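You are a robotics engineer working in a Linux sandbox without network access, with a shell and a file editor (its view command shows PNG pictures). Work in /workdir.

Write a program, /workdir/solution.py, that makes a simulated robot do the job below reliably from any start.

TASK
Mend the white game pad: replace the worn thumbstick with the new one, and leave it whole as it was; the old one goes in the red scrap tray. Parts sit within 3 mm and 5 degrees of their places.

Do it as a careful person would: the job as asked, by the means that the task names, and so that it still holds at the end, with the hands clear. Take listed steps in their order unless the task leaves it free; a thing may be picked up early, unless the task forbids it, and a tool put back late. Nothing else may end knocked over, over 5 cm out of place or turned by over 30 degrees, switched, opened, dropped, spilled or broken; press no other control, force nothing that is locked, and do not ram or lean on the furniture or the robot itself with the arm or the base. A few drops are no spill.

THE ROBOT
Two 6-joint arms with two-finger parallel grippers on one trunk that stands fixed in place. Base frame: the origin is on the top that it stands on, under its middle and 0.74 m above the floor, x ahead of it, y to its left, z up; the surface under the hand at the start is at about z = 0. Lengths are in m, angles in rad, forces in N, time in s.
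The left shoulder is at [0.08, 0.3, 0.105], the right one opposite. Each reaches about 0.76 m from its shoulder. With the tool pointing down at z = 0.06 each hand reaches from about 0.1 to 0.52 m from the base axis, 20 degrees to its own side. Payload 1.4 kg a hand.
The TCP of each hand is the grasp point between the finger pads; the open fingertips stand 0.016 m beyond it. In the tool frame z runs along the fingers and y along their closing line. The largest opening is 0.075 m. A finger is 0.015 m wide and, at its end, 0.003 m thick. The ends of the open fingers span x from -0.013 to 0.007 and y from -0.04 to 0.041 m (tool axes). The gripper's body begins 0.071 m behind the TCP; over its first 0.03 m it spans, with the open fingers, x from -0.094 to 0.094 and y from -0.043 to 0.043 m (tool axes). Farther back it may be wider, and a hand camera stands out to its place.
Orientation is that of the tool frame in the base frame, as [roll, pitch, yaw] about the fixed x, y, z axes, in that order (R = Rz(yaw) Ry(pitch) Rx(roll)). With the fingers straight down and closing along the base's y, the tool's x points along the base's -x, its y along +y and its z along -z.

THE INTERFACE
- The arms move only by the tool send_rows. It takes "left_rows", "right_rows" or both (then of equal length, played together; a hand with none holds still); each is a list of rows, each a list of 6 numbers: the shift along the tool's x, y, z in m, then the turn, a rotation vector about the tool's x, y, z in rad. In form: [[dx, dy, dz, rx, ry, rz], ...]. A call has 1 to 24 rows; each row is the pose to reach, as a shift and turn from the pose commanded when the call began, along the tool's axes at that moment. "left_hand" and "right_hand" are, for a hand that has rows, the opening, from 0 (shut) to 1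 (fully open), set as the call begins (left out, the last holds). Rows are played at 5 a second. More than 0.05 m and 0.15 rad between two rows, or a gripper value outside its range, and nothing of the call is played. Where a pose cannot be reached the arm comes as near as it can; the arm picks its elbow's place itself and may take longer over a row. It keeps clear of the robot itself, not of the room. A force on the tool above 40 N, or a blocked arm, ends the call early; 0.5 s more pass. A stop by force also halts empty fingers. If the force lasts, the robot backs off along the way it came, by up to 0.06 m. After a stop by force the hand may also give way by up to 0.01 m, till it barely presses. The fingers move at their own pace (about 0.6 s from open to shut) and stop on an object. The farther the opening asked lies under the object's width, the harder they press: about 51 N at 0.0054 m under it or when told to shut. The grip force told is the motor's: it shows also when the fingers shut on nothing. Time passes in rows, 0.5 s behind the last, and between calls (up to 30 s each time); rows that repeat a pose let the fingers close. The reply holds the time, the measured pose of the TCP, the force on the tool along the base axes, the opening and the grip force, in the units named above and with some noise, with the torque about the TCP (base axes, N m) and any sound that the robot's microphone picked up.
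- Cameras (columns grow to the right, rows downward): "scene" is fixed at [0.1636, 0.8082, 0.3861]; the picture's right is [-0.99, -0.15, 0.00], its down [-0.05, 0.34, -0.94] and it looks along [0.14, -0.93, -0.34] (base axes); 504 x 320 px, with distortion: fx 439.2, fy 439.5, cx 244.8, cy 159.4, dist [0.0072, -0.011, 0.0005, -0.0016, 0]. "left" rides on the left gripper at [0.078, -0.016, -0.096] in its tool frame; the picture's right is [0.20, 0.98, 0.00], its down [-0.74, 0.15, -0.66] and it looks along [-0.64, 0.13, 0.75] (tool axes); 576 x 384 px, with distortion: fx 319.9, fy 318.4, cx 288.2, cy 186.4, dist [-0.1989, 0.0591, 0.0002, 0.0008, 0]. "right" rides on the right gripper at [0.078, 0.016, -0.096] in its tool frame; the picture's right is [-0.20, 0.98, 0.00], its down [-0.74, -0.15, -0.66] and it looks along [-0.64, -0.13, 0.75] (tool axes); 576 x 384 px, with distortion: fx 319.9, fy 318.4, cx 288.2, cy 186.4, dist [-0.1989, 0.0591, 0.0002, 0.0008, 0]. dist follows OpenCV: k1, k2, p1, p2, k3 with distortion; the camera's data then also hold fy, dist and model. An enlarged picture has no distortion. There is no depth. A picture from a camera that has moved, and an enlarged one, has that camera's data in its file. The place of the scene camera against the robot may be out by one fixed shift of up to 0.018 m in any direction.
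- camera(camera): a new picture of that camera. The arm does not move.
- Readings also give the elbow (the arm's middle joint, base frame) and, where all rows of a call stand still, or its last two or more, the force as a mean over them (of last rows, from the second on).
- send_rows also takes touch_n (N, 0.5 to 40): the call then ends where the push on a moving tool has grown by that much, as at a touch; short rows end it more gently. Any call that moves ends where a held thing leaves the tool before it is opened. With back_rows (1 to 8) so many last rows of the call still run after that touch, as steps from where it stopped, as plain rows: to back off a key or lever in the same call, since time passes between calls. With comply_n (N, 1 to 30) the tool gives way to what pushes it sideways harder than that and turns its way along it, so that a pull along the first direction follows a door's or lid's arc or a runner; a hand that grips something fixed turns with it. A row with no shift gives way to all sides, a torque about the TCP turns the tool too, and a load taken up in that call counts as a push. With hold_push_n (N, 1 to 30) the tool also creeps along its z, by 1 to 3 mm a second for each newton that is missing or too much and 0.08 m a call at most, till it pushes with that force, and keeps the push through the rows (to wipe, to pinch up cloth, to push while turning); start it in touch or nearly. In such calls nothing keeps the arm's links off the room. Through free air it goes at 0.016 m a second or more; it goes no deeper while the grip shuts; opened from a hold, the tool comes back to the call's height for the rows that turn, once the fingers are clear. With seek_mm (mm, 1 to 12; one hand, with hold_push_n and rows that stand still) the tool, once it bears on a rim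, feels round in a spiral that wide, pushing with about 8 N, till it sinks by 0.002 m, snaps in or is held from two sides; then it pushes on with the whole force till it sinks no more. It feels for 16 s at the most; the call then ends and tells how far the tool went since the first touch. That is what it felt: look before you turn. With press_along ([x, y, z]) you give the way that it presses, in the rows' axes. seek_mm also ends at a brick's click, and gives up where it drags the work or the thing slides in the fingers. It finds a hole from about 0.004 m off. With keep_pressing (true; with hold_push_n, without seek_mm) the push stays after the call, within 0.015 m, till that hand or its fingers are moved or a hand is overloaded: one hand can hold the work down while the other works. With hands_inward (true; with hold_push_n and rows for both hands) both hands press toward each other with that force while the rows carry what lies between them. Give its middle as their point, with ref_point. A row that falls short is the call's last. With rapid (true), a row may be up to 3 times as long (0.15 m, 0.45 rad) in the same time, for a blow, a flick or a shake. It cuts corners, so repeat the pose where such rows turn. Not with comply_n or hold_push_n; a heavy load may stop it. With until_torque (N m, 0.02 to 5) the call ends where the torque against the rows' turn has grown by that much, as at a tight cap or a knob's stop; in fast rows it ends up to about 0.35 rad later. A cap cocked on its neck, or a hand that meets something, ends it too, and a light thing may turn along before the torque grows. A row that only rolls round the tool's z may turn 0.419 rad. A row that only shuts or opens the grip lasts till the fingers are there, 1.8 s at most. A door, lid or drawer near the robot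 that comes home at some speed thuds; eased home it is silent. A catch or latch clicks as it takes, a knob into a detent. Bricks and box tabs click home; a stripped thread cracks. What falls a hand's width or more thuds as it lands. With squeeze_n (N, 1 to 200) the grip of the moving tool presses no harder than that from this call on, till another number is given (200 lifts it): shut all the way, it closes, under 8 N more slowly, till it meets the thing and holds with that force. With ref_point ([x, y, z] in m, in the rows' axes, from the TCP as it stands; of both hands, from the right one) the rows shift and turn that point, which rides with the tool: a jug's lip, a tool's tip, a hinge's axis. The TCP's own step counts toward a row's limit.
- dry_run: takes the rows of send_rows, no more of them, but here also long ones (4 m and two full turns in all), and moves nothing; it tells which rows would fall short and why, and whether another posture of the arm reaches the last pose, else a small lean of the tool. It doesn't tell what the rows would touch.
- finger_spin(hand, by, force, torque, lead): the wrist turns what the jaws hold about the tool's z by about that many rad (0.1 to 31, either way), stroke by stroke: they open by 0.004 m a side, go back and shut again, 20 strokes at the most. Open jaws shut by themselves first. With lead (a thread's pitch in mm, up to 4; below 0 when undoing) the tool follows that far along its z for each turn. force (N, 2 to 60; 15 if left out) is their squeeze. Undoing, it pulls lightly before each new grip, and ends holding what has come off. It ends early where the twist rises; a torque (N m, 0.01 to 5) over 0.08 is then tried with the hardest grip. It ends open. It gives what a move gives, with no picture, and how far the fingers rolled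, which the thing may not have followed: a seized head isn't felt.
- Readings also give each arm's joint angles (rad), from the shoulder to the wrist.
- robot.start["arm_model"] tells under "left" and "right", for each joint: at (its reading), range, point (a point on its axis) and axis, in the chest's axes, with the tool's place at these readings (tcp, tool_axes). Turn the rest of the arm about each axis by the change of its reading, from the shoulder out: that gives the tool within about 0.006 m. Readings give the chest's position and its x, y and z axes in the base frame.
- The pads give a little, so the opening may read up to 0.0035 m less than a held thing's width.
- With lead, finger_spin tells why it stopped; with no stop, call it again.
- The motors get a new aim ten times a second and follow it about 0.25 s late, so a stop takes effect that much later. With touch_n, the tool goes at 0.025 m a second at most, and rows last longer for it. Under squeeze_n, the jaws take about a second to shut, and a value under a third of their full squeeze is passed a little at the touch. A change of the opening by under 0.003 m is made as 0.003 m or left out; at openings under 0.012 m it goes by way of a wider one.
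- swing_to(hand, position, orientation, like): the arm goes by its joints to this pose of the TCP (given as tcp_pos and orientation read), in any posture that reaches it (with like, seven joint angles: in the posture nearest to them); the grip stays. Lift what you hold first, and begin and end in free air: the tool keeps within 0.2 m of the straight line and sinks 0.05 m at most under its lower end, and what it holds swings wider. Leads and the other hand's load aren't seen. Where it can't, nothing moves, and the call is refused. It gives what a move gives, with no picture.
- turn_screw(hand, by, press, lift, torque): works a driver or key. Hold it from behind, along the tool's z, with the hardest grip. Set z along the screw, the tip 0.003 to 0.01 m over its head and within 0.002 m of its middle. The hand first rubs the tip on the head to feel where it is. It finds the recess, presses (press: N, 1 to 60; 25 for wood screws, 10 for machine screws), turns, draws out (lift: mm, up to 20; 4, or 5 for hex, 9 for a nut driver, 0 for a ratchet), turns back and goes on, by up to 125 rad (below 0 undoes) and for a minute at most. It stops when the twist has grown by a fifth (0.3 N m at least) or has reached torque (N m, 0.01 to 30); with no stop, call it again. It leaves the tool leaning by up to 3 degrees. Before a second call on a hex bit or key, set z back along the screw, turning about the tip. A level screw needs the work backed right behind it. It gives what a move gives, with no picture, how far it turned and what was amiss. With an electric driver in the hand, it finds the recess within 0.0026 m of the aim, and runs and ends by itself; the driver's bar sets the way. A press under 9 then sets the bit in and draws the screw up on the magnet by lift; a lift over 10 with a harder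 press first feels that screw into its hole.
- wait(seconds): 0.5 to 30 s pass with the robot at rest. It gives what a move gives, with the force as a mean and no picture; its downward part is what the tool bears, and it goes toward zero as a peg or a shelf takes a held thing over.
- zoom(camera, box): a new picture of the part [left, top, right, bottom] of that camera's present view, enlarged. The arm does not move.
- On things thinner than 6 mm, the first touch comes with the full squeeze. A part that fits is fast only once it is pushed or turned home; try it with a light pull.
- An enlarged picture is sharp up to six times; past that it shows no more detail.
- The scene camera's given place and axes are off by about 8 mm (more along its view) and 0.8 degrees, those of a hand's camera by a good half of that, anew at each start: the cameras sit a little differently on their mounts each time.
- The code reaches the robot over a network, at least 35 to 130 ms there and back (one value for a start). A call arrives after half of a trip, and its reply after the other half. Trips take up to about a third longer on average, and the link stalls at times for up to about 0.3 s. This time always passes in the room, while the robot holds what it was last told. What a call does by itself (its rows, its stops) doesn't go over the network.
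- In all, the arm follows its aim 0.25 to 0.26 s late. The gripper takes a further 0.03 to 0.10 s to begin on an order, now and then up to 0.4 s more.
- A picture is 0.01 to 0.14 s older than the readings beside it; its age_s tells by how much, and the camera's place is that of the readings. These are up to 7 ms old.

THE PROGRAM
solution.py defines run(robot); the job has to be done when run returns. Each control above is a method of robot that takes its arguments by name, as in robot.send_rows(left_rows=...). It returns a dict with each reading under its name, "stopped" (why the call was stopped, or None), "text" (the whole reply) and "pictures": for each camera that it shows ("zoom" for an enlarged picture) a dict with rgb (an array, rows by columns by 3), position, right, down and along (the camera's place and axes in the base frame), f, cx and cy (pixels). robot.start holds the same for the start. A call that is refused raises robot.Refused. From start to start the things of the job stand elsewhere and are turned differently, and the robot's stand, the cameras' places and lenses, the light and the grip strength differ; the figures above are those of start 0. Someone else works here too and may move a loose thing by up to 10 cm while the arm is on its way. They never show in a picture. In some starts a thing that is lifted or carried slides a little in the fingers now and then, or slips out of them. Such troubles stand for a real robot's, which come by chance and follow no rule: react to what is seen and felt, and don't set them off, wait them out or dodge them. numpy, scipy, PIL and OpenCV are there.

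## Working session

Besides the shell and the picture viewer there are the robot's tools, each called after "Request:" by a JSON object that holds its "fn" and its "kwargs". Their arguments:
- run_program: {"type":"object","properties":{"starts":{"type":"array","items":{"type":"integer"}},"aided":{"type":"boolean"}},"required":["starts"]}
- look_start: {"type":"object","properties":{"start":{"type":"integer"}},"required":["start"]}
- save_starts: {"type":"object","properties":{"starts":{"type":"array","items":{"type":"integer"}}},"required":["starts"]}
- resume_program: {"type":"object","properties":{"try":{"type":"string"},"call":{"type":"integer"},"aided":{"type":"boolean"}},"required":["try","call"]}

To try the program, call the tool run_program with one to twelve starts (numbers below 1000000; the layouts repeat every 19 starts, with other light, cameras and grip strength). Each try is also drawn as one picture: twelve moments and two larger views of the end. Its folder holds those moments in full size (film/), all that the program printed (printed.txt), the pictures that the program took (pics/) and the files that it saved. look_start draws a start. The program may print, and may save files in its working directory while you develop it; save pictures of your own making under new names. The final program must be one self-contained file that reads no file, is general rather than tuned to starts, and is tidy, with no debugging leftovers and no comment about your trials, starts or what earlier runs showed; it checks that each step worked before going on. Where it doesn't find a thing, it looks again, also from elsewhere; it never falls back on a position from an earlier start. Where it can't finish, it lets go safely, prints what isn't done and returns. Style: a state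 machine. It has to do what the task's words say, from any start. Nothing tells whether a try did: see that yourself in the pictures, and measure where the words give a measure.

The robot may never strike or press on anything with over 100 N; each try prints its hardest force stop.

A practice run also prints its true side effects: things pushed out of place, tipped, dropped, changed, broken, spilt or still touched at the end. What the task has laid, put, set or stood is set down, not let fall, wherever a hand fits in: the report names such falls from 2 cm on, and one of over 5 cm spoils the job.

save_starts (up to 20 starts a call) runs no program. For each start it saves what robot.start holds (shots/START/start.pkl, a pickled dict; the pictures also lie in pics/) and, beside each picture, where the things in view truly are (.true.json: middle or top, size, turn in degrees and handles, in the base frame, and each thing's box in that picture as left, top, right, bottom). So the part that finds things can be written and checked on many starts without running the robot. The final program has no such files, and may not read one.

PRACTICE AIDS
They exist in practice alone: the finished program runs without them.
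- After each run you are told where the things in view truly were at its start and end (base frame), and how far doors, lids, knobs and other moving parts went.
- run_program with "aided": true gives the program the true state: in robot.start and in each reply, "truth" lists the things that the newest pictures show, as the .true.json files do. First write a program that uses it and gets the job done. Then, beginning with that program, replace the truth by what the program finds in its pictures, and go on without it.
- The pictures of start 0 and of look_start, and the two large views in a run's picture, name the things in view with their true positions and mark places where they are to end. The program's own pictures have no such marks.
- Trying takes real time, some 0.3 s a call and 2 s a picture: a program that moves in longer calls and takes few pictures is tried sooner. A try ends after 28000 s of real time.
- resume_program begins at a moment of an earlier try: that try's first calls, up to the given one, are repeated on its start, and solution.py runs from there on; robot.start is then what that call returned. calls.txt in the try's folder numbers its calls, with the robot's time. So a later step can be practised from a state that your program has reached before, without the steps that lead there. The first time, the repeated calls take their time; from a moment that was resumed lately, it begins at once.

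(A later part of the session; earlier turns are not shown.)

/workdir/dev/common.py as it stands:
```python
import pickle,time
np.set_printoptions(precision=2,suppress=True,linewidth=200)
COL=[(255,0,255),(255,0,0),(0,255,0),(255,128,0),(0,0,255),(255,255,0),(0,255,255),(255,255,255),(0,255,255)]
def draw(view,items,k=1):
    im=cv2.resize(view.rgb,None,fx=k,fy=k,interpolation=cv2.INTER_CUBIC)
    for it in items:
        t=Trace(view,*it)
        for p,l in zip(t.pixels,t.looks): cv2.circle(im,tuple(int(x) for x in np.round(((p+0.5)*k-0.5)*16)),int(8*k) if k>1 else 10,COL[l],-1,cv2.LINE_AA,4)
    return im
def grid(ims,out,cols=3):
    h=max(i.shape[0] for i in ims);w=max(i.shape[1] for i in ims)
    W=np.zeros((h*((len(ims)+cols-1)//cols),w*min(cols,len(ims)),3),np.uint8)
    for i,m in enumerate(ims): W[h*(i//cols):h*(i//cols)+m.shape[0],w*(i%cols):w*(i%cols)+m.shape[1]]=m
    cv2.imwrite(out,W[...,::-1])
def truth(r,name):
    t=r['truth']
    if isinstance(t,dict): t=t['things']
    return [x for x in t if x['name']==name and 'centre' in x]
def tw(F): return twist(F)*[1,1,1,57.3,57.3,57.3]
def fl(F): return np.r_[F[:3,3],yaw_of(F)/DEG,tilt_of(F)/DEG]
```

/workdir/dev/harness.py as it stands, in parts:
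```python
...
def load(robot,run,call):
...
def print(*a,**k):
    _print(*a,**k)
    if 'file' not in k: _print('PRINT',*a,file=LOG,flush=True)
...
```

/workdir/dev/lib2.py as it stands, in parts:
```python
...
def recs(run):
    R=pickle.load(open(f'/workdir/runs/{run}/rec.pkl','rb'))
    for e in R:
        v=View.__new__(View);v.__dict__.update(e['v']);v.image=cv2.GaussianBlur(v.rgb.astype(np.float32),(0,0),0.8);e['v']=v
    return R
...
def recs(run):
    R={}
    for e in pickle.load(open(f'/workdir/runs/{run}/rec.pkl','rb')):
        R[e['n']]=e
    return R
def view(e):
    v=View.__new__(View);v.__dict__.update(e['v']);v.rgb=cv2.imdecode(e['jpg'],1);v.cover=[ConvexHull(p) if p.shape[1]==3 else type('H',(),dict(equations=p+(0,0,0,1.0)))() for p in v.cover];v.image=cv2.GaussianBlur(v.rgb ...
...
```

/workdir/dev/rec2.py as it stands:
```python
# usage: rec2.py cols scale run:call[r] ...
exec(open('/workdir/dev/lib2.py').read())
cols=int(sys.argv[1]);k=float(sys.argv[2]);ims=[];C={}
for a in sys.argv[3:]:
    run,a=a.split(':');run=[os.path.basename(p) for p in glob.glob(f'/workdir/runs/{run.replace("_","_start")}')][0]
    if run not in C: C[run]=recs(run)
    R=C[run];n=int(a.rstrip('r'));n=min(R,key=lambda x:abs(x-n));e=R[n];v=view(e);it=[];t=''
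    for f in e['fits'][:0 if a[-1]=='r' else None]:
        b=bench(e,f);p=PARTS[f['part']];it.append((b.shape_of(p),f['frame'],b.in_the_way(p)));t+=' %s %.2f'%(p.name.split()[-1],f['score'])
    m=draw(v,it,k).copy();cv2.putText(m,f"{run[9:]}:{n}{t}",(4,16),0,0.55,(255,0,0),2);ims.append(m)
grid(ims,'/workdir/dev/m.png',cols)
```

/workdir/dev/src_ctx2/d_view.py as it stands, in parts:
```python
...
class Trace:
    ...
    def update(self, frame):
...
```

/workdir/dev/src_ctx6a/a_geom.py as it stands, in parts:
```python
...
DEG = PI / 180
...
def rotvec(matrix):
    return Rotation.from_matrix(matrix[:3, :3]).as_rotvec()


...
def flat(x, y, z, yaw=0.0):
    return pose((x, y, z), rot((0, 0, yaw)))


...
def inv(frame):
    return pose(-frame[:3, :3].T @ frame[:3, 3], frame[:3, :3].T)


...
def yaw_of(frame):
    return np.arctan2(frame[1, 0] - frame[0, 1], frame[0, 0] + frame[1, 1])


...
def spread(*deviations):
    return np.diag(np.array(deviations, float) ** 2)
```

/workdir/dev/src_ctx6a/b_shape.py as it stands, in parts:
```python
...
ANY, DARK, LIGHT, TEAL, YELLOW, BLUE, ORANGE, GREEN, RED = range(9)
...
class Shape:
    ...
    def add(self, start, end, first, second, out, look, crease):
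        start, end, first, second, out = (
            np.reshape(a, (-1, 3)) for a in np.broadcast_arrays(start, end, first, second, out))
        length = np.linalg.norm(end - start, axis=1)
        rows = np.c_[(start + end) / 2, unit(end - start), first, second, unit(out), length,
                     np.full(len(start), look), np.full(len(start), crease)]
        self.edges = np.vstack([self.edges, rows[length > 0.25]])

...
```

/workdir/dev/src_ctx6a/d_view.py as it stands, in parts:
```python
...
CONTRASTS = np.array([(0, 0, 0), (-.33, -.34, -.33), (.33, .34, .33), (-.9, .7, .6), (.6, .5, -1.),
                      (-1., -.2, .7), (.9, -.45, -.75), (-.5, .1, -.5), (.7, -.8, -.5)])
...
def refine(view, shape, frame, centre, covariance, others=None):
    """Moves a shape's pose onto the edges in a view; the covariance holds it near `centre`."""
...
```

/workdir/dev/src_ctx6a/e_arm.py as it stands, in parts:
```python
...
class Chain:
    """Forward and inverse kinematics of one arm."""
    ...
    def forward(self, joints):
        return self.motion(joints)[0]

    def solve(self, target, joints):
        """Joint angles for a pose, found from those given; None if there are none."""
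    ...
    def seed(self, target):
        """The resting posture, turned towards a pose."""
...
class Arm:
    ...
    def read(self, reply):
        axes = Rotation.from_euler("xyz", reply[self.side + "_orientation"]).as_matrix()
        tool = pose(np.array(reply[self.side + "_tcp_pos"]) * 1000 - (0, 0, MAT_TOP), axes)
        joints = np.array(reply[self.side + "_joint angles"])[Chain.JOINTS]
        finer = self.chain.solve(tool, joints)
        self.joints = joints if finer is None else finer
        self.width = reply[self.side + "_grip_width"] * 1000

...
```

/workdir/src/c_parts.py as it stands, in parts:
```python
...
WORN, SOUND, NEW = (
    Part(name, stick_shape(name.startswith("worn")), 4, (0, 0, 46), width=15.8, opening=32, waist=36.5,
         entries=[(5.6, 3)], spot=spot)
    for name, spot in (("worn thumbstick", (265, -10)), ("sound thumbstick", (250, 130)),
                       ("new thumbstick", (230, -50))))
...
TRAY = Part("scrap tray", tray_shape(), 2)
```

View /workdir/dev/m.png

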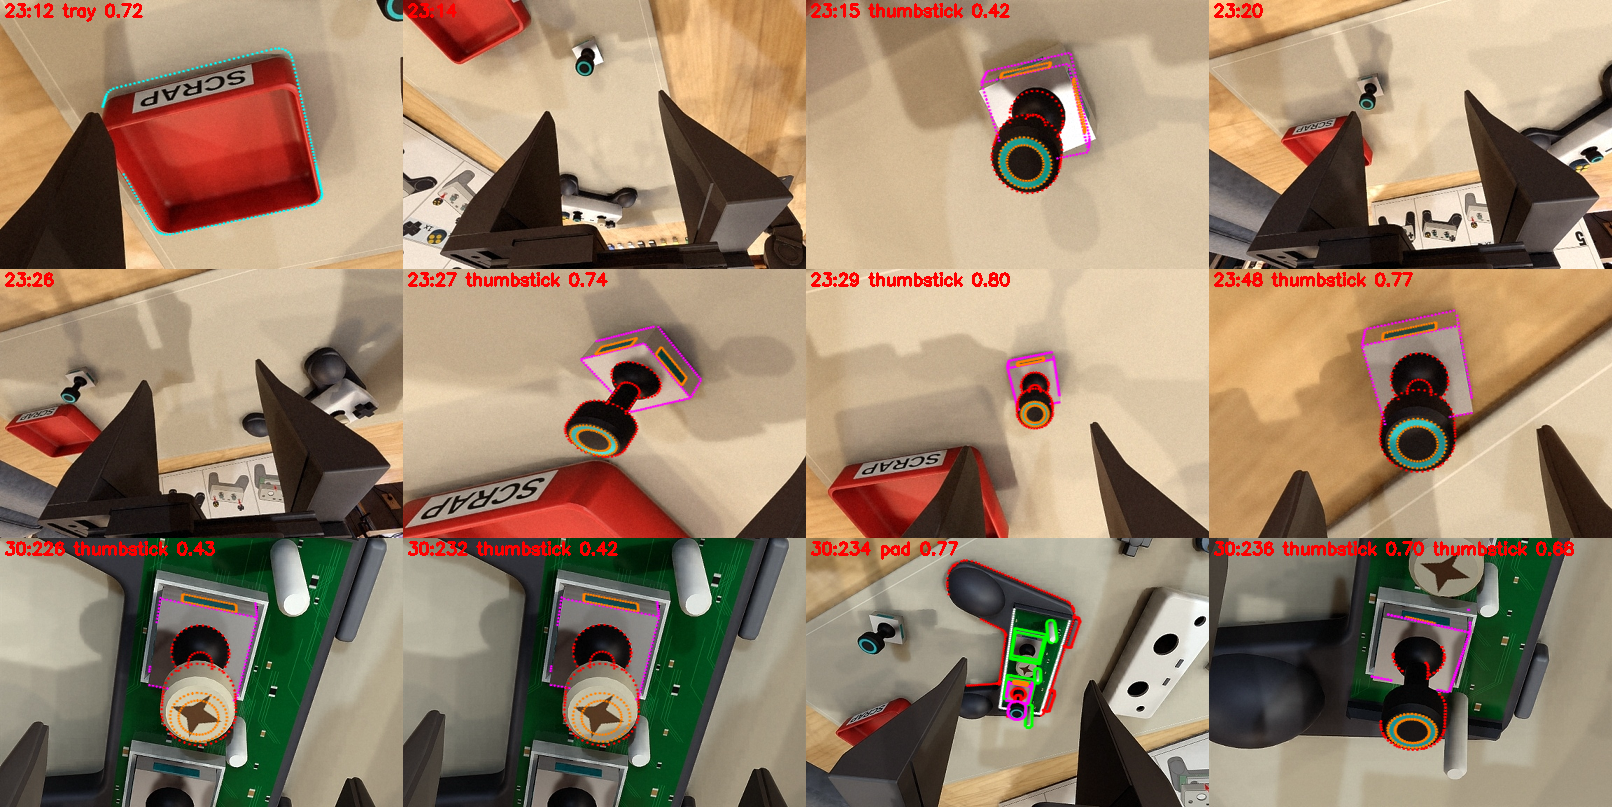

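View /workdir/runs/049_start23/film.png

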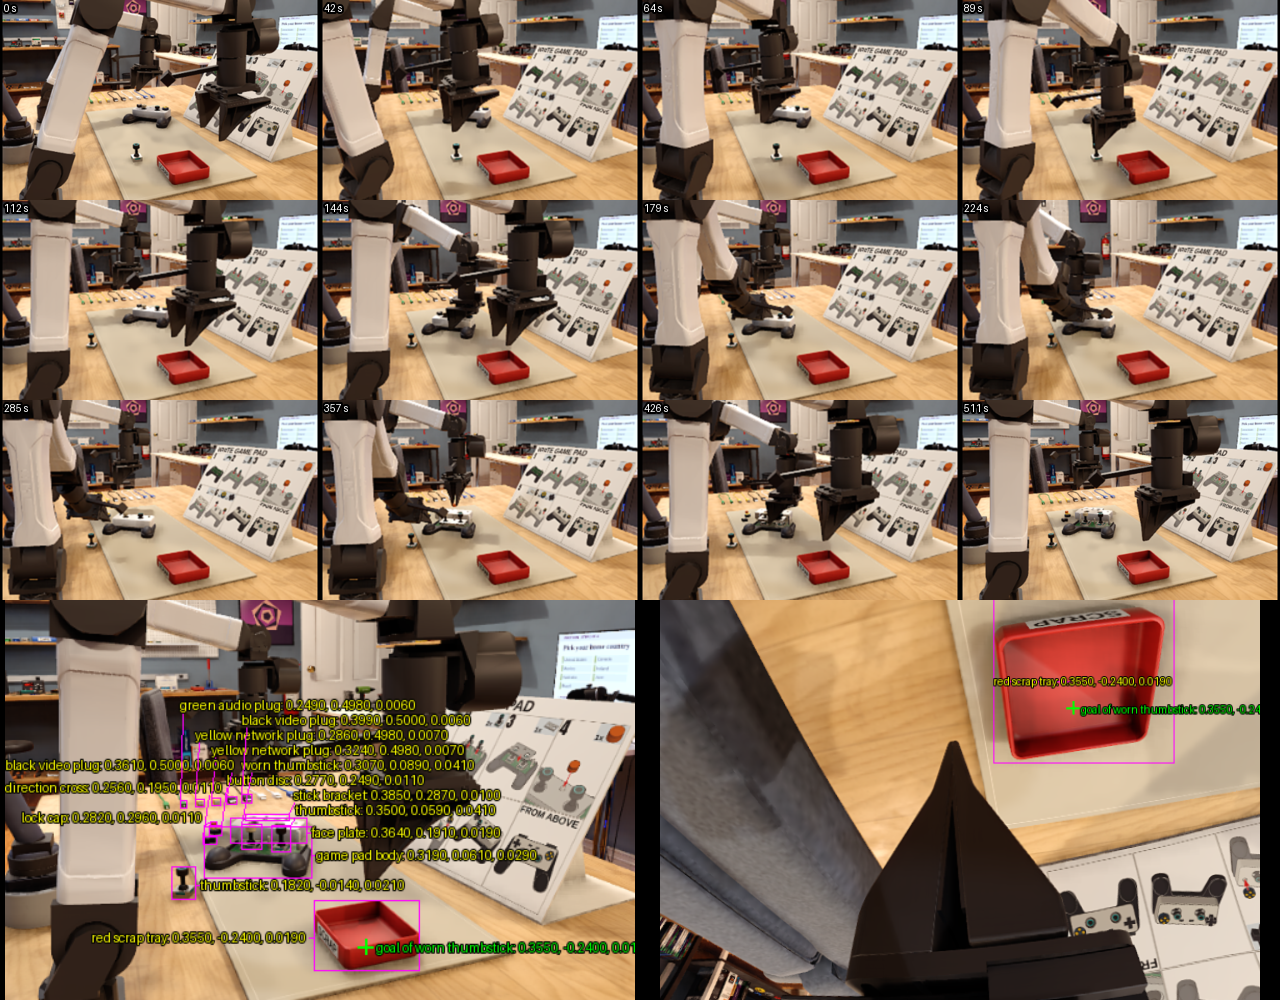

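```bash
cd /workdir && python3 dev/rec2.py 2 1 049_30:40 049_30:41; sed -n '/^\[37\] FIND/,/^\[41\]/p' runs/049_start30/log.txt | cut -c1-120; cat > dev/t38.py <<'E'
exec(open('/workdir/dev/lib2.py').read())
class Up(pickle.Unpickler):
    def persistent_load(s,i): return i[1]
def cks(run):
    f=open(f'/workdir/runs/{run}/ck.pkl','rb');out=[]
    while True:
        try: out.append(Up(f).load())
        except EOFError: return out
if __name__=='__main__':
  for run in sorted(glob.glob('/workdir/runs/%s_start*'%sys.argv[1])):
    C=cks(os.path.basename(run));print(run[-7:],end=' ')
    for side in ('left','right'):
        B=[];S=[]
        for n,st,arms,d in C[1:]:
            a=arms[side];ch=Chain.__new__(Chain);ch.__dict__.update(a['chain']);B.append(a['bias']);S.append(np.linalg.norm(ch.forward(a['joints']+a['bias'])[:3,3]-ch.forward(a['joints'])[:3,3]))
        print(side,(np.median(B,0)*1000).round().astype(int),'shift med %.0f max %.0f'%(np.median(S),max(S)),end=' | ')
    print()
E
python3 dev/t38.py 049;python3 dev/t38.py 042
```

```text
[37] FIND ('game pad', 'to the work place') t=87 real=189
   go left [11.7 -6.7  1.2]
   #40 l pad 0.80 len 66 d [-16.  -10.4  -1.2  -0.7   0.6  -0.4]
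[41] GRASP ('game pad', 'to the work place') t=93 real=197
start19 left [ 21  29 -31  55  37   2] shift med 8 max 12 | right [-18   1   9  45 -28   4] shift med 13 max 22 | 
start20 left [  7   7 -12   9  19  19] shift med 3 max 5 | right [  7   3  -8 -11  24  12] shift med 5 max 5 | 
start21 left [ 48   8 -17  -7  71  16] shift med 7 max 11 | right [-10  27 -30  38  34  16] shift med 8 max 15 | 
start23 left [-12  51 -59  72  10 -15] shift med 7 max 10 | right [-50 -23  39 -81  -1   8] shift med 22 max 38 | 
start29 left [ 13   9 -14   1  14 -10] shift med 4 max 8 | right [-16  36 -43  46   4 -20] shift med 6 max 17 | 
start30 left [ -6  36 -35  75  43  -8] shift med 13 max 20 | right [-12  50 -19  60  13 -22] shift med 13 max 24 | 
start34 left [  9   5 -10  -5  19  19] shift med 4 max 8 | right [-18  19 -22  22  10  35] shift med 5 max 14 | 
start40 left [ 45   5 -13   0  71  18] shift med 5 max 9 | right [ -3  24 -23  38  30   3] shift med 6 max 14 | 
start41 left [ -2  10 -10  22  15   1] shift med 5 max 7 | right [ -8  18 -16  17   4 -27] shift med 4 max 11 | 
start43 left [-14   4  -4   0 -34   0] shift med 3 max 8 | right [ 12  18 -24  20  55  22] shift med 5 max 10 | 
start44 left [-15  11 -12  14  -6   0] shift med 4 max 8 | right [-42  54 -48  83 -19   0] shift med 12 max 28 | 
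start45 left [ 27 -10   8 -25  30  23] shift med 6 max 9 | right [  8 -10   9 -24   1  -4] shift med 4 max 12 | 
start33 left [ -4 -16  18 -55  -5  -6] shift med 10 max 13 | right [ 10  -5   4 -46   4 -10] shift med 10 max 12 | 
start34 left [ 12  10   9 -29  17   8] shift med 8 max 9 | right [-5  8  5 14  7 30] shift med 10 max 13 | 
start39 left [  9  14 -19  10  14  19] shift med 3 max 7 | right [  6   1  -4 -14  17   9] shift med 4 max 5 | 
start47 left [ 25  -6  -1 -27  32  11] shift med 7 max 10 | right [  6  13 -19  14  32   5] shift med 4 max 7 | 
start48 left [12 -3 -1 -5  8 -3] shift med 4 max 7 | right [-11  29 -34  56  -1 -20] shift med 6 max 16 | 
start49 left [ -1  35 -36  81  41  -2] shift med 13 max 17 | right [-19  61 -75  86  -4 -25] shift med 7 max 23 | 
start51 left [-14   2  -6 -24 -38  -1] shift med 8 max 13 | right [-23  21 -19  22 -15  29] shift med 3 max 16 | 
start52 left [ -6 -31  39 -70  -9   0] shift med 7 max 9 | right [ 11  -6  16 -40  -2 -16] shift med 6 max 8 | 
start53 left [ 11  -4  -3 -15  20   9] shift med 5 max 8 | right [-15  21 -24  23   2  27] shift med 3 max 15 | 
start54 left [  4  -3   7 -38  16  12] shift med 8 max 11 | right [  58  -44   28 -105   48    6] shift med 24 max 31 | 
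start55 left [ -2   2  -2  -9 -13 -13] shift med 4 max 7 | right [-39  39 -35  45 -21 -53] shift med 9 max 20 | 
start56 left [-15  14  -8  42   0  -2] shift med 10 max 13 | right [-16  72 -81  98  30 -52] shift med 12 max 26 | 
```

View /workdir/dev/m.png

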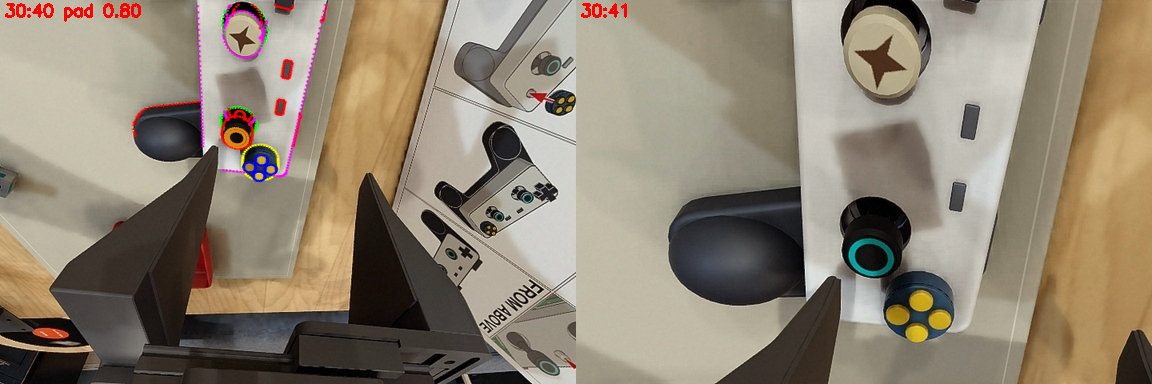

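```bash
cd /workdir && python3 - <<'E'
import json,glob
t=json.load(open(glob.glob('shots/4/pics/*scene.true.json')[0]));print(str(t)[:600])
E
cat > dev/t39.py <<'E'
__name__='x';exec(open('/workdir/dev/t38.py').read())
def tru(s,name):
    for f in glob.glob(f'/workdir/shots/{s%19}/pics/*.true.json'):
        t=json.load(open(f));t=t['things'] if isinstance(t,dict) else t
        c=[x for x in t if x['name']==name and 'centre' in x and (name!='thumbstick' or x['centre'][2]<0.03)]
        if c: return c[0]
rows=[]
for run in sorted(sum([glob.glob('/workdir/runs/%s_start*'%k) for k in ('041','042','049')],[])):
    s=int(run.split('start')[1]);C=cks(os.path.basename(run));seen=set()
    for n,st,arms,d in C:
        if st=='carry' and d['carried'] in('game pad','new thumbstick') and d['carried'] not in seen:
            seen.add(d['carried']);t=tru(s,'face plate' if d['carried']=='game pad' else 'thumbstick')
            if not t: continue
            a=arms[d['holder']];ch=Chain.__new__(Chain);ch.__dict__.update(a['chain'])
            est=ch.forward(a['joints']+a['bias']);F=est@d['in_hand']
            T=flat(t['centre'][0]*1000,t['centre'][1]*1000,0,yaw_of(F))
            true=T@inv(d['in_hand']);read=ch.forward(a['joints'])
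            r=np.r_[(true-read)[:3,3],(true-est)[:3,3],rotvec(est[:3,:3]@read[:3,:3].T)/DEG]
            print(run[-7:],d['holder'][0],r.round(1));rows.append(r)
rows=np.array(rows);ok=np.abs(rows[:,:2]).max(1)<30;print(ok.sum(),rows[ok].mean(0),rows[ok].std(0))
E
python3 dev/t39.py
```

```text
{'time_s': 0.0, 'things': [{'name': 'game pad body', 'centre': [0.404, 0.133, 0.029], 'size': [0.162, 0.115, 0.046], 'yaw': -43.0, 'tilt': 0, 'foot_top_z': [0.006, 0.052], 'box': [178, 167, 259, 191]}, {'name': 'thumbstick', 'centre': [0.275, -0.145, 0.027], 'size': [0.024, 0.024, 0.042], 'yaw': -90.0, 'tilt': 0, 'foot_top_z': [0.006, 0.048], 'box': [206, 221, 226, 253]}, {'name': 'thumbstick', 'centre': [0.433, 0.127, 0.041], 'size': [0.024, 0.024, 0.042], 'yaw': -43.0, 'tilt': 0, 'foot_top_z': [0.02, 0.062], 'box': [232, 153, 240, 162]}, {'name': 'stick bracket', 'centre': [0.417, 0.148, 0.0
start33 l [-0.5 -8.5  1.1 -7.5 -5.6  0.5 -1.8 -3.   0.7]
start33 r [-75.1 -38.2  -0.  -83.7 -45.3   0.5   1.2  -2.4   1.3]
start34 l [-1.7 -8.8 -5.4 -2.6 -4.   0.5  0.9 -1.1 -1.1]
start35 l [ 0.2 -3.8  1.6 -3.3 -2.8  0.7  0.  -2.1 -0.2]
start35 l [-2.3 -5.9 -4.3 -2.1  1.7  0.4 -0.6 -1.6 -0.1]
start36 l [-1.5 -1.  -0.4 -3.2 -0.4  0.1 -0.9 -0.3  0.4]
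start36 l [-1.8 -1.1 -2.6 -1.2  0.7  0.1 -0.5  0.8 -0.9]
start37 l [ 5.2 12.7 -3.4  7.1  2.4  0.7  2.5  1.7  0.8]
start37 l [-0.3 12.1 -2.4  4.7  2.7  0.3  1.9  2.4  0.6]
start38 l [ 2.7  6.3 -0.4  9.1  7.3 -0.3  3.6  1.6 -1.9]
start38 l [ 6.4 11.8 -5.1  9.7  3.3  0.1  4.2 -0.  -0.6]
start39 l [-2.1  0.   1.1 -0.2  0.7  0.3  1.1 -0.1 -0.5]
start39 l [-2.1  5.7 -2.5 -4.3  2.2  1.5  1.6 -1.6  2. ]
start42 l [ 1.9  9.7  0.4 11.6  3.3 -0.2  1.6  3.8 -0.1]
start42 r [-4.2 11.6 -2.3 -2.5 -2.4  1.6  2.5 -4.3  1. ]
start47 l [-0.3 -2.4  1.7 -4.4  0.1  0.6  1.1 -2.3  0.1]
start47 l [-2.7 -7.2 -1.9 -4.5  0.   0.6 -0.2 -2.2 -0.2]
start48 l [ 0.5 -3.8  1.2  2.9 -0.4  0.3  0.4 -0.6 -0.9]
start48 l [-1.  -0.1 -3.6  0.5  2.1  0.3  0.5 -0.4 -1.1]
start49 l [ 7.4 16.2 -3.4 13.4  1.6 -0.2  5.3  1.5  1. ]
start49 l [ 3.8 10.7 -1.1 11.8  1.   0.   4.   2.6  0.5]
start50 l [ 6.   8.2 -3.3 11.  -1.7 -0.3  2.6  3.1  1.6]
start50 l [ 8.2 15.4 -6.5  7.6  4.4 -0.1  3.9  2.1  0. ]
start33 l [-0.9 -8.   1.3 -8.8 -7.6  0.5 -1.8 -3.   1.1]
start33 r [-1.6  5.2  0.6 -9.7 -0.8  0.6  1.4 -2.4  1.1]
start34 l [-3.2 -9.7 -5.4 -4.8 -5.   0.6  0.9 -1.1 -1.1]
start39 l [-2.1  0.8  0.9 -0.4  1.8  0.2  1.1 -0.2 -0.6]
start39 r [ 0.   0.4  0.7 -4.3 -1.2  0.1 -0.3 -1.1 -0.4]
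start47 l [-2.1 -6.3 -2.2  0.9 -0.5  0.3 -0.2 -2.2 -0.7]
start47 l [ 0.3 -1.9  1.7 -2.4  4.8  0.6  1.  -2.4 -0.9]
start48 l [ 0.7 -3.6  1.3  3.1 -0.6  0.2  0.4 -0.6 -0.9]
start48 l [-0.8 -0.2 -3.4  1.5  1.8  0.1  0.5 -0.4 -0.8]
start49 l [ 8.3 16.2 -3.4 10.4 -0.  -0.5  5.2  1.4  0.9]
start49 l [ 4.2 10.8 -1.5 10.4 -0.8 -0.2  4.1  2.5  0.4]
start51 l [-3.4 -2.6 -1.3 -8.3  0.4  0.5 -2.2 -1.   0.8]
start51 l [-4.5 -4.1 -2.8 -7.3  3.   0.6 -1.9  1.7  1.1]
start52 l [-0.6 -7.8  0.8 -6.5 -6.5  0.3 -2.3 -2.6  1.1]
start53 l [-1.9 -0.4  0.6 -3.4  2.4  0.5  0.5 -1.4 -0.9]
start53 l [-2.  -4.3 -2.2 -3.4 -1.   0.2  0.1 -1.3  0.2]
start54 l [-0.9 -4.5  1.1 -7.5 -1.8  0.3 -0.4 -2.2  0.5]
start54 r [-85.2  -1.8  -3.2 -94.6 -29.5   0.5   2.2  -7.3   4.1]
start55 l [-1.4 -1.3 -0.5 -3.5 -0.6  0.2 -1.  -0.3  0.4]
start55 l [-1.1 -1.5 -2.8 -0.6  1.2  0.2 -0.3  0.8 -0.8]
start56 l [ 5.2 12.2 -3.8  6.6  0.1  0.1  2.8  1.6  0.9]
start56 l [ 0.1 11.8 -3.2  5.1  1.4 -0.3  1.9  2.3  0.5]
start19 l [ 1.9  5.7 -0.1  7.2  6.5 -0.1  3.3  1.9 -1.8]
start19 l [ 6.7 12.8 -5.3  9.7  7.5 -0.1  4.1 -0.1 -0.8]
start20 l [-2.4  0.7  1.2 -1.   1.9  0.2  1.  -0.3 -0.5]
start20 r [ 0.4  1.5  0.  -4.4  0.4  0.1 -0.4 -1.2 -0.3]
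start21 l [ 2.3 -0.5  3.4  2.7  5.5  0.3  3.2 -2.6 -2.4]
start21 l [ 1.4 -6.3 -3.6  4.8 -0.2  0.   1.7 -3.8 -1.3]
start23 r [ -3.4  10.7  -3.6 -28.   26.9   0.5   2.4  -4.8  -8.4]
start23 l [ 2.   9.3  0.2  9.6  4.4  0.1  1.9  3.3 -0.3]
start29 l [ 0.5 -2.9  1.3  0.1 -0.4  0.4  0.4 -0.8 -0.7]
start29 l [-1.1 -1.1 -3.9  2.   1.1 -0.   0.8 -0.3 -1.4]
start30 l [ 7.8 14.4 -3.8 10.7 -4.8 -0.2  5.5  2.   0.2]
start30 l [ 4.1 10.6 -1.6  8.5 -3.4 -0.4  4.1  2.3  0. ]
start34 l [-3.8 -1.3  0.9 -4.5  0.5  0.4  0.9 -1.3 -0.9]
start34 l [-1.7 -4.  -2.6 -2.7  0.7 -0.2  0.4 -0.9  0.7]
start40 l [ 1.6 -1.4  3.4  1.4  3.9  0.3  3.6 -2.5 -2.3]
start40 l [ 1.5 -4.9 -3.5  5.6 -1.  -0.2  1.8 -3.3 -1. ]
start41 l [ 1.9  6.3 -0.5  5.4  3.6  0.6  1.6  0.8  0.2]
start41 r [-0.4 -4.4  0.5 -2.3 -0.8  0.1 -0.3  0.8  1.1]
start43 l [-1.2 -0.7 -0.8 -1.9 -1.7  0.2 -1.   1.7  0.9]
start43 l [ 0.   2.6 -1.8  0.6 -0.2  0.6 -1.   1.4  1. ]
start44 l [-1.5  3.7 -0.4 -3.   1.4  0.1  0.3  0.9  0.7]
start44 l [ 1.6  5.6 -2.3 -2.6  0.5 -0.   1.3  0.7  1. ]
start45 l [ 0.4 -1.6  0.6 -0.4  1.5  0.3  1.  -2.1 -0.3]
start45 l [-2.4 -6.  -2.7  2.7  1.1  0.3 -0.1 -1.7  0.1]
67 [ 0.46  1.91 -1.34  0.61  0.92  0.24  1.19 -0.32 -0.2 ] [3.14 7.18 2.28 6.9  4.34 0.37 1.87 1.97 1.38]
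```

```bash
cd /workdir && cat > dev/t40.py <<'E'
__name__='x';exec(open('/workdir/dev/t38.py').read())
C=cks('049_start23');n,st,arms,d=[c for c in C if c[0]==266][-1]
for k,v in d['places'].items(): print(k,fl(v).round())
a=arms['right'];ch=Chain.__new__(Chain);ch.__dict__.update(a['chain']);print(a['bias'],ch.low,ch.high)
T=flat(*d['places']['scrap tray'][:2,3],12)@WORN.grasp;j=ch.solve(T,ch.seed(T));print(j)
E
python3 dev/t40.py; cat > dev/t41.py <<'E'
exec(open('/workdir/dev/lib2.py').read())
ims=[];res=[]
for run in sorted(sum([glob.glob('/workdir/runs/%s_start*'%k) for k in ('042','049')],[])):
    R=recs(os.path.basename(run))
    for n,e in R.items():
        for f in e['fits']:
            if f['part']=='scrap tray' and f['score']>0.3:
                v=view(e);cov=spread(10,10,10,.04,.04,.1);o=[]
                for c in ((.7,-.8,-.5),(1.,-.7,-.5)):
                    CONTRASTS[RED]=c;a=refine(v,TRAY.shape,f['frame'],f['frame'],cov);a=refine(v,TRAY.shape,a.frame,f['frame'],cov);o.append(a)
                print(run[-7:],n,'%.2f %.2f'%(o[0].score,o[1].score),tw(inv(o[0].frame)@o[1].frame).round(1),tw(inv(f['guess'])@f['frame']).round(1))
                if n<30 and (o[1].score<0.85 or '23' in run[-3:]) : ims.append(draw(v,[(TRAY.shape,o[1].frame)],0.7))
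grid(ims[:12],'/workdir/dev/m.png',4)
E
python3 dev/t41.py
```

```text
scrap tray [ 344. -246.    0.  -88.    0.]
new thumbstick [227. -36.   0. -35.   0.]
game pad [330.  76.   0. -34.   0.]
direction cross [252. 186.   0. -35.   0.]
button disc [274. 245.   0. -35.   0.]
face plate [364. 189.   0. -35.   0.]
lock cap [280. 305.   0. -35.   0.]
stick bracket [384. 295.   0. -34.   0.]
[-0.05 -0.02  0.04 -0.08 -0.    0.01] [-2.58 -1.54  0.03 -1.54  0.03 -2.06] [3.02 2.06 3.05 1.54 3.11 2.06]
[0.16 0.26 1.78 1.11 1.57 0.16]
start33 12 0.81 0.71 [-0.1 -0.8 -0.2  1.1  0.2 -0.2] [ -1.6  -9.7 -11.7   1.2   0.7   0.3]
start33 238 0.73 0.70 [ 0.  -0.   0.   0.2 -0.   0.1] [-5.3  9.6 -3.8 -1.5 -0.5  0.5]
start34 13 0.69 0.69 [ 0.  -0.2 -0.1  0.1 -0.  -0.1] [ 2.8  1.8 -0.7  1.  -0.6  2.3]
start39 12 0.67 0.85 [-0.1 -2.8 -1.   3.4  0.3 -0.2] [-1.8 -4.9 -3.1 -1.1 -0.6  0.3]
start39 235 0.75 0.74 [ 0.  0.  0.  0. -0.  0.] [ 3.8 18.8 -2.4 -0.4 -0.2 -1.5]
start47 12 0.78 0.77 [ 0.  -0.4 -0.1  0.4 -0.1  0.1] [-0.6  0.7  0.3  0.9 -1.8 -0.3]
start47 241 0.72 0.71 [-0.   0.1  0.3  0.3  0.4 -0. ] [ 8.6  3.6 -8.4 -1.5 -0.8 -1.5]
start48 12 0.61 0.60 [ 0.1  0.1  0.1  0.  -0.  -0. ] [ 3.2 -7.4 -9.8  1.2 -0.8 -1.1]
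start48 242 0.83 0.83 [-0.  -0.1 -0.  -0.1 -0.   0. ] [-4.6 28.  -4.3  0.8  0.6  0.5]
start49 25 0.67 0.72 [-0.1  0.8  0.2  0.1  0.7  0.3] [-1.5  9.2  6.1 -1.7  0.1 -0.8]
start49 247 0.77 0.77 [-0.  -0.1 -0.  -0.1  0.   0. ] [-15.4  20.9  -2.    2.5   1.7   1.9]
start51 12 0.72 0.72 [ 0.  -0.1 -0.1 -0.1 -0.   0. ] [-0.5  3.1 -1.   1.3  0.5  2.5]
start51 231 0.81 0.81 [ 0.   0.1 -0.1  0.1  0.   0. ] [  7.6 -14.4  -2.4  -1.6  -0.4  -3. ]
start52 12 0.82 0.84 [ 0.1  0.1  0.  -0.3 -0.   0.1] [ -1.2 -10.3 -12.7   1.4   0.6   0.2]
start53 13 0.69 0.70 [-0.1  0.   0.1  0.1 -0.1  0. ] [-2.2  5.4  6.7  0.2 -0.7  2.2]
start53 238 0.72 0.71 [ 0.   0.1 -0.1  0.  -0.1 -0. ] [13.9  5.9 -1.1 -0.4 -0.4 -3.6]
start54 13 0.61 0.72 [-0.4 -3.  -1.3  5.2  1.1 -1.1] [ -0.8  -5.2 -10.6   1.9  -1.    1.2]
start54 274 0.74 0.73 [ 0.  -0.   0.2 -0.   0.   0. ] [-21.2  41.5 -17.7  -2.   -0.5  -0.2]
start55 13 0.64 0.58 [ 0.3  0.2  0.4  0.3 -0.3  0.2] [-1.4 -3.2 -9.3  1.1  0.5 -2.6]
start55 227 0.89 0.89 [ 0.  -0.1 -0.2  0.   0.  -0. ] [-1.  26.3  0.4  1.3  0.6  0.7]
start56 12 0.72 0.73 [-0.  -0.5 -0.4 -0.1  0.   0. ] [-2.5 -2.  -4.2  1.7 -2.7 -3.7]
start56 250 0.90 0.90 [-0. -0. -0. -0. -0. -0.] [-17.8  40.6  -3.    1.    0.8  -1. ]
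start19 12 0.71 0.71 [-0.1  0.   0.1  0.2 -0.2  0.1] [ 1.6 -3.   0.1 -1.8 -0.   1.2]
start19 239 0.90 0.90 [-0.   0.1 -0.1  0.1  0.   0. ] [  5.1 -25.   -3.8  -1.2  -0.5  -0.7]
start20 12 0.62 0.81 [ 0.  -2.6 -1.1  3.1  0.1 -0. ] [-1.6 -4.4 -4.  -0.7 -0.5  0.4]
start20 219 0.69 0.69 [-0.1 -0.1  0.1  0.1  0.1  0. ] [ 4.9  7.3 -2.8 -0.6 -0.1 -1.7]
start21 12 0.71 0.72 [ 0.  -0.1 -0.1 -0.1 -0.1  0.1] [ 0.9  4.1  1.6  1.2 -2.   0.7]
start21 234 0.68 0.65 [ 0.8 -0.6  4.3  1.4 -0.7 -0.2] [14.2 -8.6 -5.7 -2.1 -0.5 -2.9]
start23 12 0.71 0.84 [-0.1 -1.7  0.4  4.3  0.4 -0.2] [ -5.5  -8.4 -10.3   1.1   1.9   1.7]
start29 12 0.68 0.84 [-0.9 -6.7 -5.   1.2  0.2 -0.1] [  2.8  -9.5 -12.9   1.5  -0.7  -1. ]
start29 231 0.88 0.85 [ 0.   0.  -0.   0.1  0.   0. ] [  9.  -22.5  -3.5  -1.3  -1.   -0.5]
start30 14 0.66 0.71 [-0.1  0.9  0.3  0.3  0.9  0.2] [-1.8  8.2  6.3 -1.9  0.1 -0.7]
start34 12 0.69 0.69 [ 0.  -0.1 -0.1 -0.1 -0.1  0.1] [ 2.3  1.3  0.2  0.9 -0.8  2.2]
start34 243 0.70 0.68 [-0.  -0.2  0.1  0.1  0.3 -0. ] [10.6 -5.9 -2.6 -1.7 -1.2 -4.1]
start40 12 0.71 0.72 [ 0.  -0.1 -0.1 -0.1  0.   0. ] [-0.2  2.3  1.6  1.  -2.   0.5]
start40 249 0.77 0.77 [ 0.   0.1 -0.   0.1 -0.   0. ] [13.1 -9.1 -1.3 -0.8 -0.4 -3. ]
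start41 12 0.74 0.75 [-0.  -0.1 -0.1 -0.2  0.1 -0. ] [ 1.7  5.9 -0.1  1.2  0.2 -2. ]
start41 236 0.93 0.92 [-0.  -0.1  0.  -0.2  0.1 -0. ] [-4.2 17.3 -2.9  1.5  0.7  2.1]
start43 13 0.79 0.80 [-0.1  0.2  0.3  0.1 -0.1  0.1] [-0.5 -1.   1.3  1.4 -2.6  0.7]
start43 247 0.66 0.69 [-0.  -0.1  0.1 -0.   0.3 -0.1] [18.3 -3.9 -1.8 -1.6 -0.8 -3.6]
start44 15 0.71 0.72 [ 0.1  0.2  0.1 -0.4 -0.1  0.2] [ 1.2  0.6  3.3 -1.7 -0.3 -0.1]
start44 236 0.87 0.87 [-0.1 -0.1 -0.  -0.2  0.1 -0. ] [-12.9  16.9   1.3   0.8   0.4  -1.8]
start45 12 0.75 0.76 [-0.  -0.3 -0.4 -0.2 -0.   0.1] [ -4.7 -10.5 -19.8   2.3   0.4   0.3]
start45 224 0.85 0.84 [ 0.   0.1 -0.   0.1 -0.   0. ] [ -1.5 -10.7  -6.3  -1.4  -0.7  -1.3]
```

View /workdir/dev/m.png

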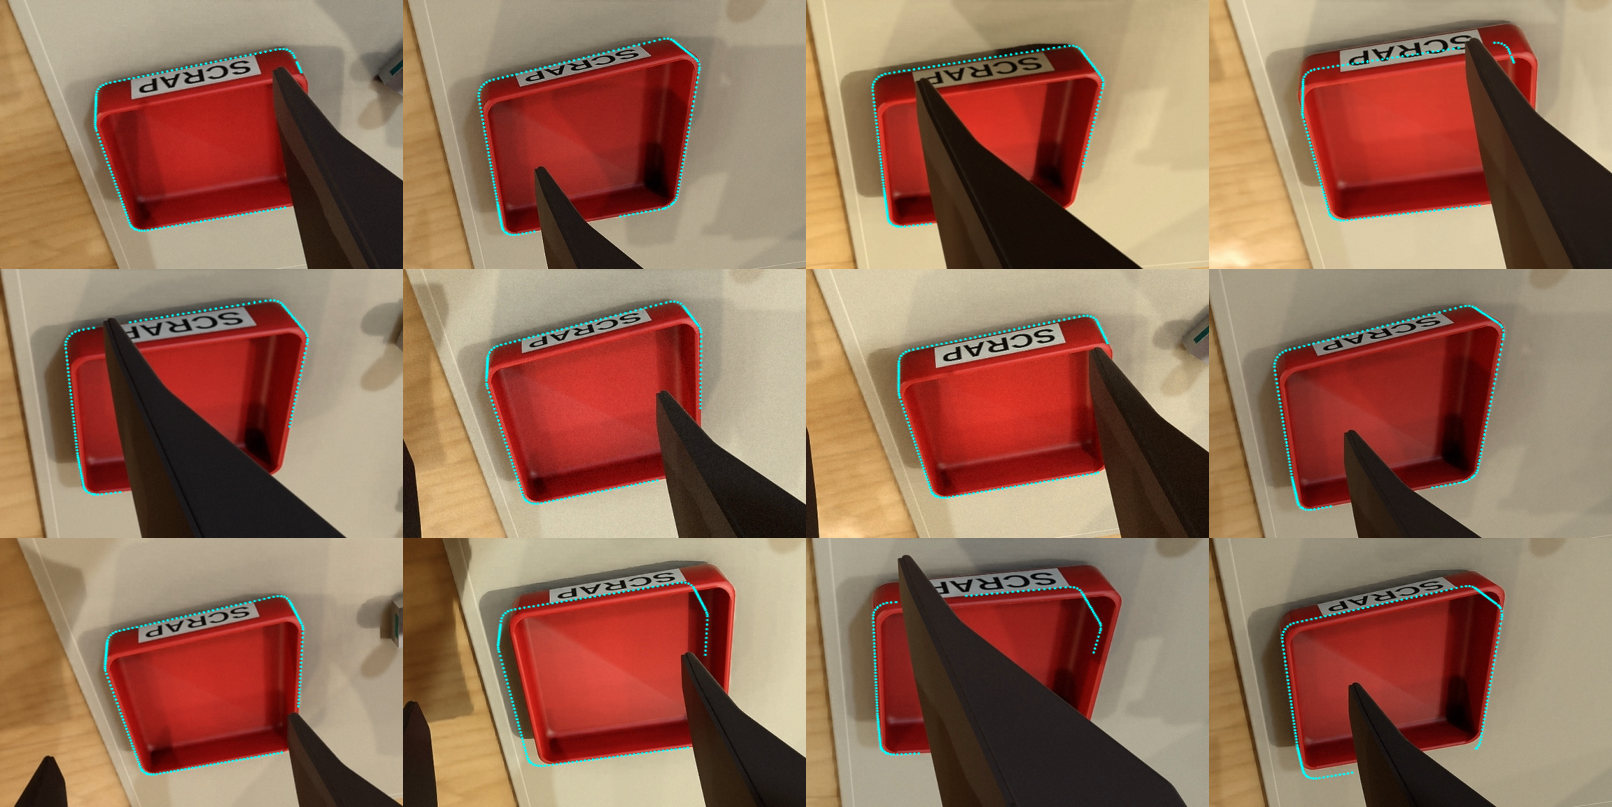

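```bash
cd /workdir && for f in runs/049_start*/log.txt runs/042_start*/log.txt; do grep -A1 "PLAN ('worn" $f | grep way | cut -c1-90 | tr '\n' '|'; echo; done; grep -h -A1 "PLAN ('new thumbstick', 'aside" runs/049_start*/log.txt | grep way
```

```text
   way right [297.  85.  14. -35.   0.] -> [ 315. -137.    4.    0.    0.] True|
   way right [299.  78.  14. -34.   0.] -> [ 346. -239.    4.    0.    0.] True|
   way right [302.  77.  14. -35.   0.] -> [ 311. -183.    4.    0.    0.] True|

   way right [299.  78.  14. -36.   0.] -> [ 374. -189.    4.    0.    0.] True|

   way right [300.  79.  14. -34.   0.] -> [ 307. -137.    4.    0.    0.] True|
   way right [299.  79.  14. -35.   0.] -> [ 309. -183.    4.    0.    0.] True|
   way right [301.  84.  14. -35.   0.] -> [ 366. -242.    4.    0.    0.] True|
   way right [297.  77.  14. -36.   0.] -> [ 354. -129.    4.    0.    0.] True|
   way right [297.  81.  14. -35.   0.] -> [ 314. -183.    4.    0.    0.] True|
   way right [296.  80.  14. -36.   0.] -> [ 314. -192.    4.    0.    0.] True|
   way left [294.  80.  14. -37.   0.] -> [245. -35.   0. -35.   0.] False|   way right [242. -33.   0.  55.   0.] -> [ 352. -196.    4.    0.    0.] True|

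   way right [298.  77.  14. -34.   0.] -> [ 346. -239.    4.    0.    0.] True|
   way right [301.  82.  14. -36.   0.] -> [ 356. -135.    4.    0.    0.] True|
   way right [296.  83.  14. -35.   0.] -> [ 377. -189.    4.    0.    0.] True|
   way right [296.  81.  14. -35.   0.] -> [ 369. -130.    4.    0.    0.] True|
   way right [293.  82.  14. -35.   0.] -> [ 315. -187.    4.    0.    0.] True|

   way right [296.  78.  14. -35.   0.] -> [ 305. -130.    4.    0.    0.] True|
   way left [298.  84.  14. -35.   0.] -> [245. -35.   0. -35.   0.] False|   way right [243. -34.   0.  56.   0.] -> [ 288. -201.    4.    0.    0.] True|
   way right [296.  81.  14. -36.   0.] -> [ 325. -197.    4.    0.    0.] True|
   way right [295.  82.  14. -35.   0.] -> [ 388. -131.    4.    0.    0.] True|
   way right [ 303. -173.    0.   -6.    0.] -> [230. -35.   0. -35.   0.] True
   way left [339.  -7.   0.  -6.   0.] -> [230. -35.   0. -35.   0.] True
   way left [267. -39.   0.   3.   0.] -> [230. -35.   0. -35.   0.] True
```

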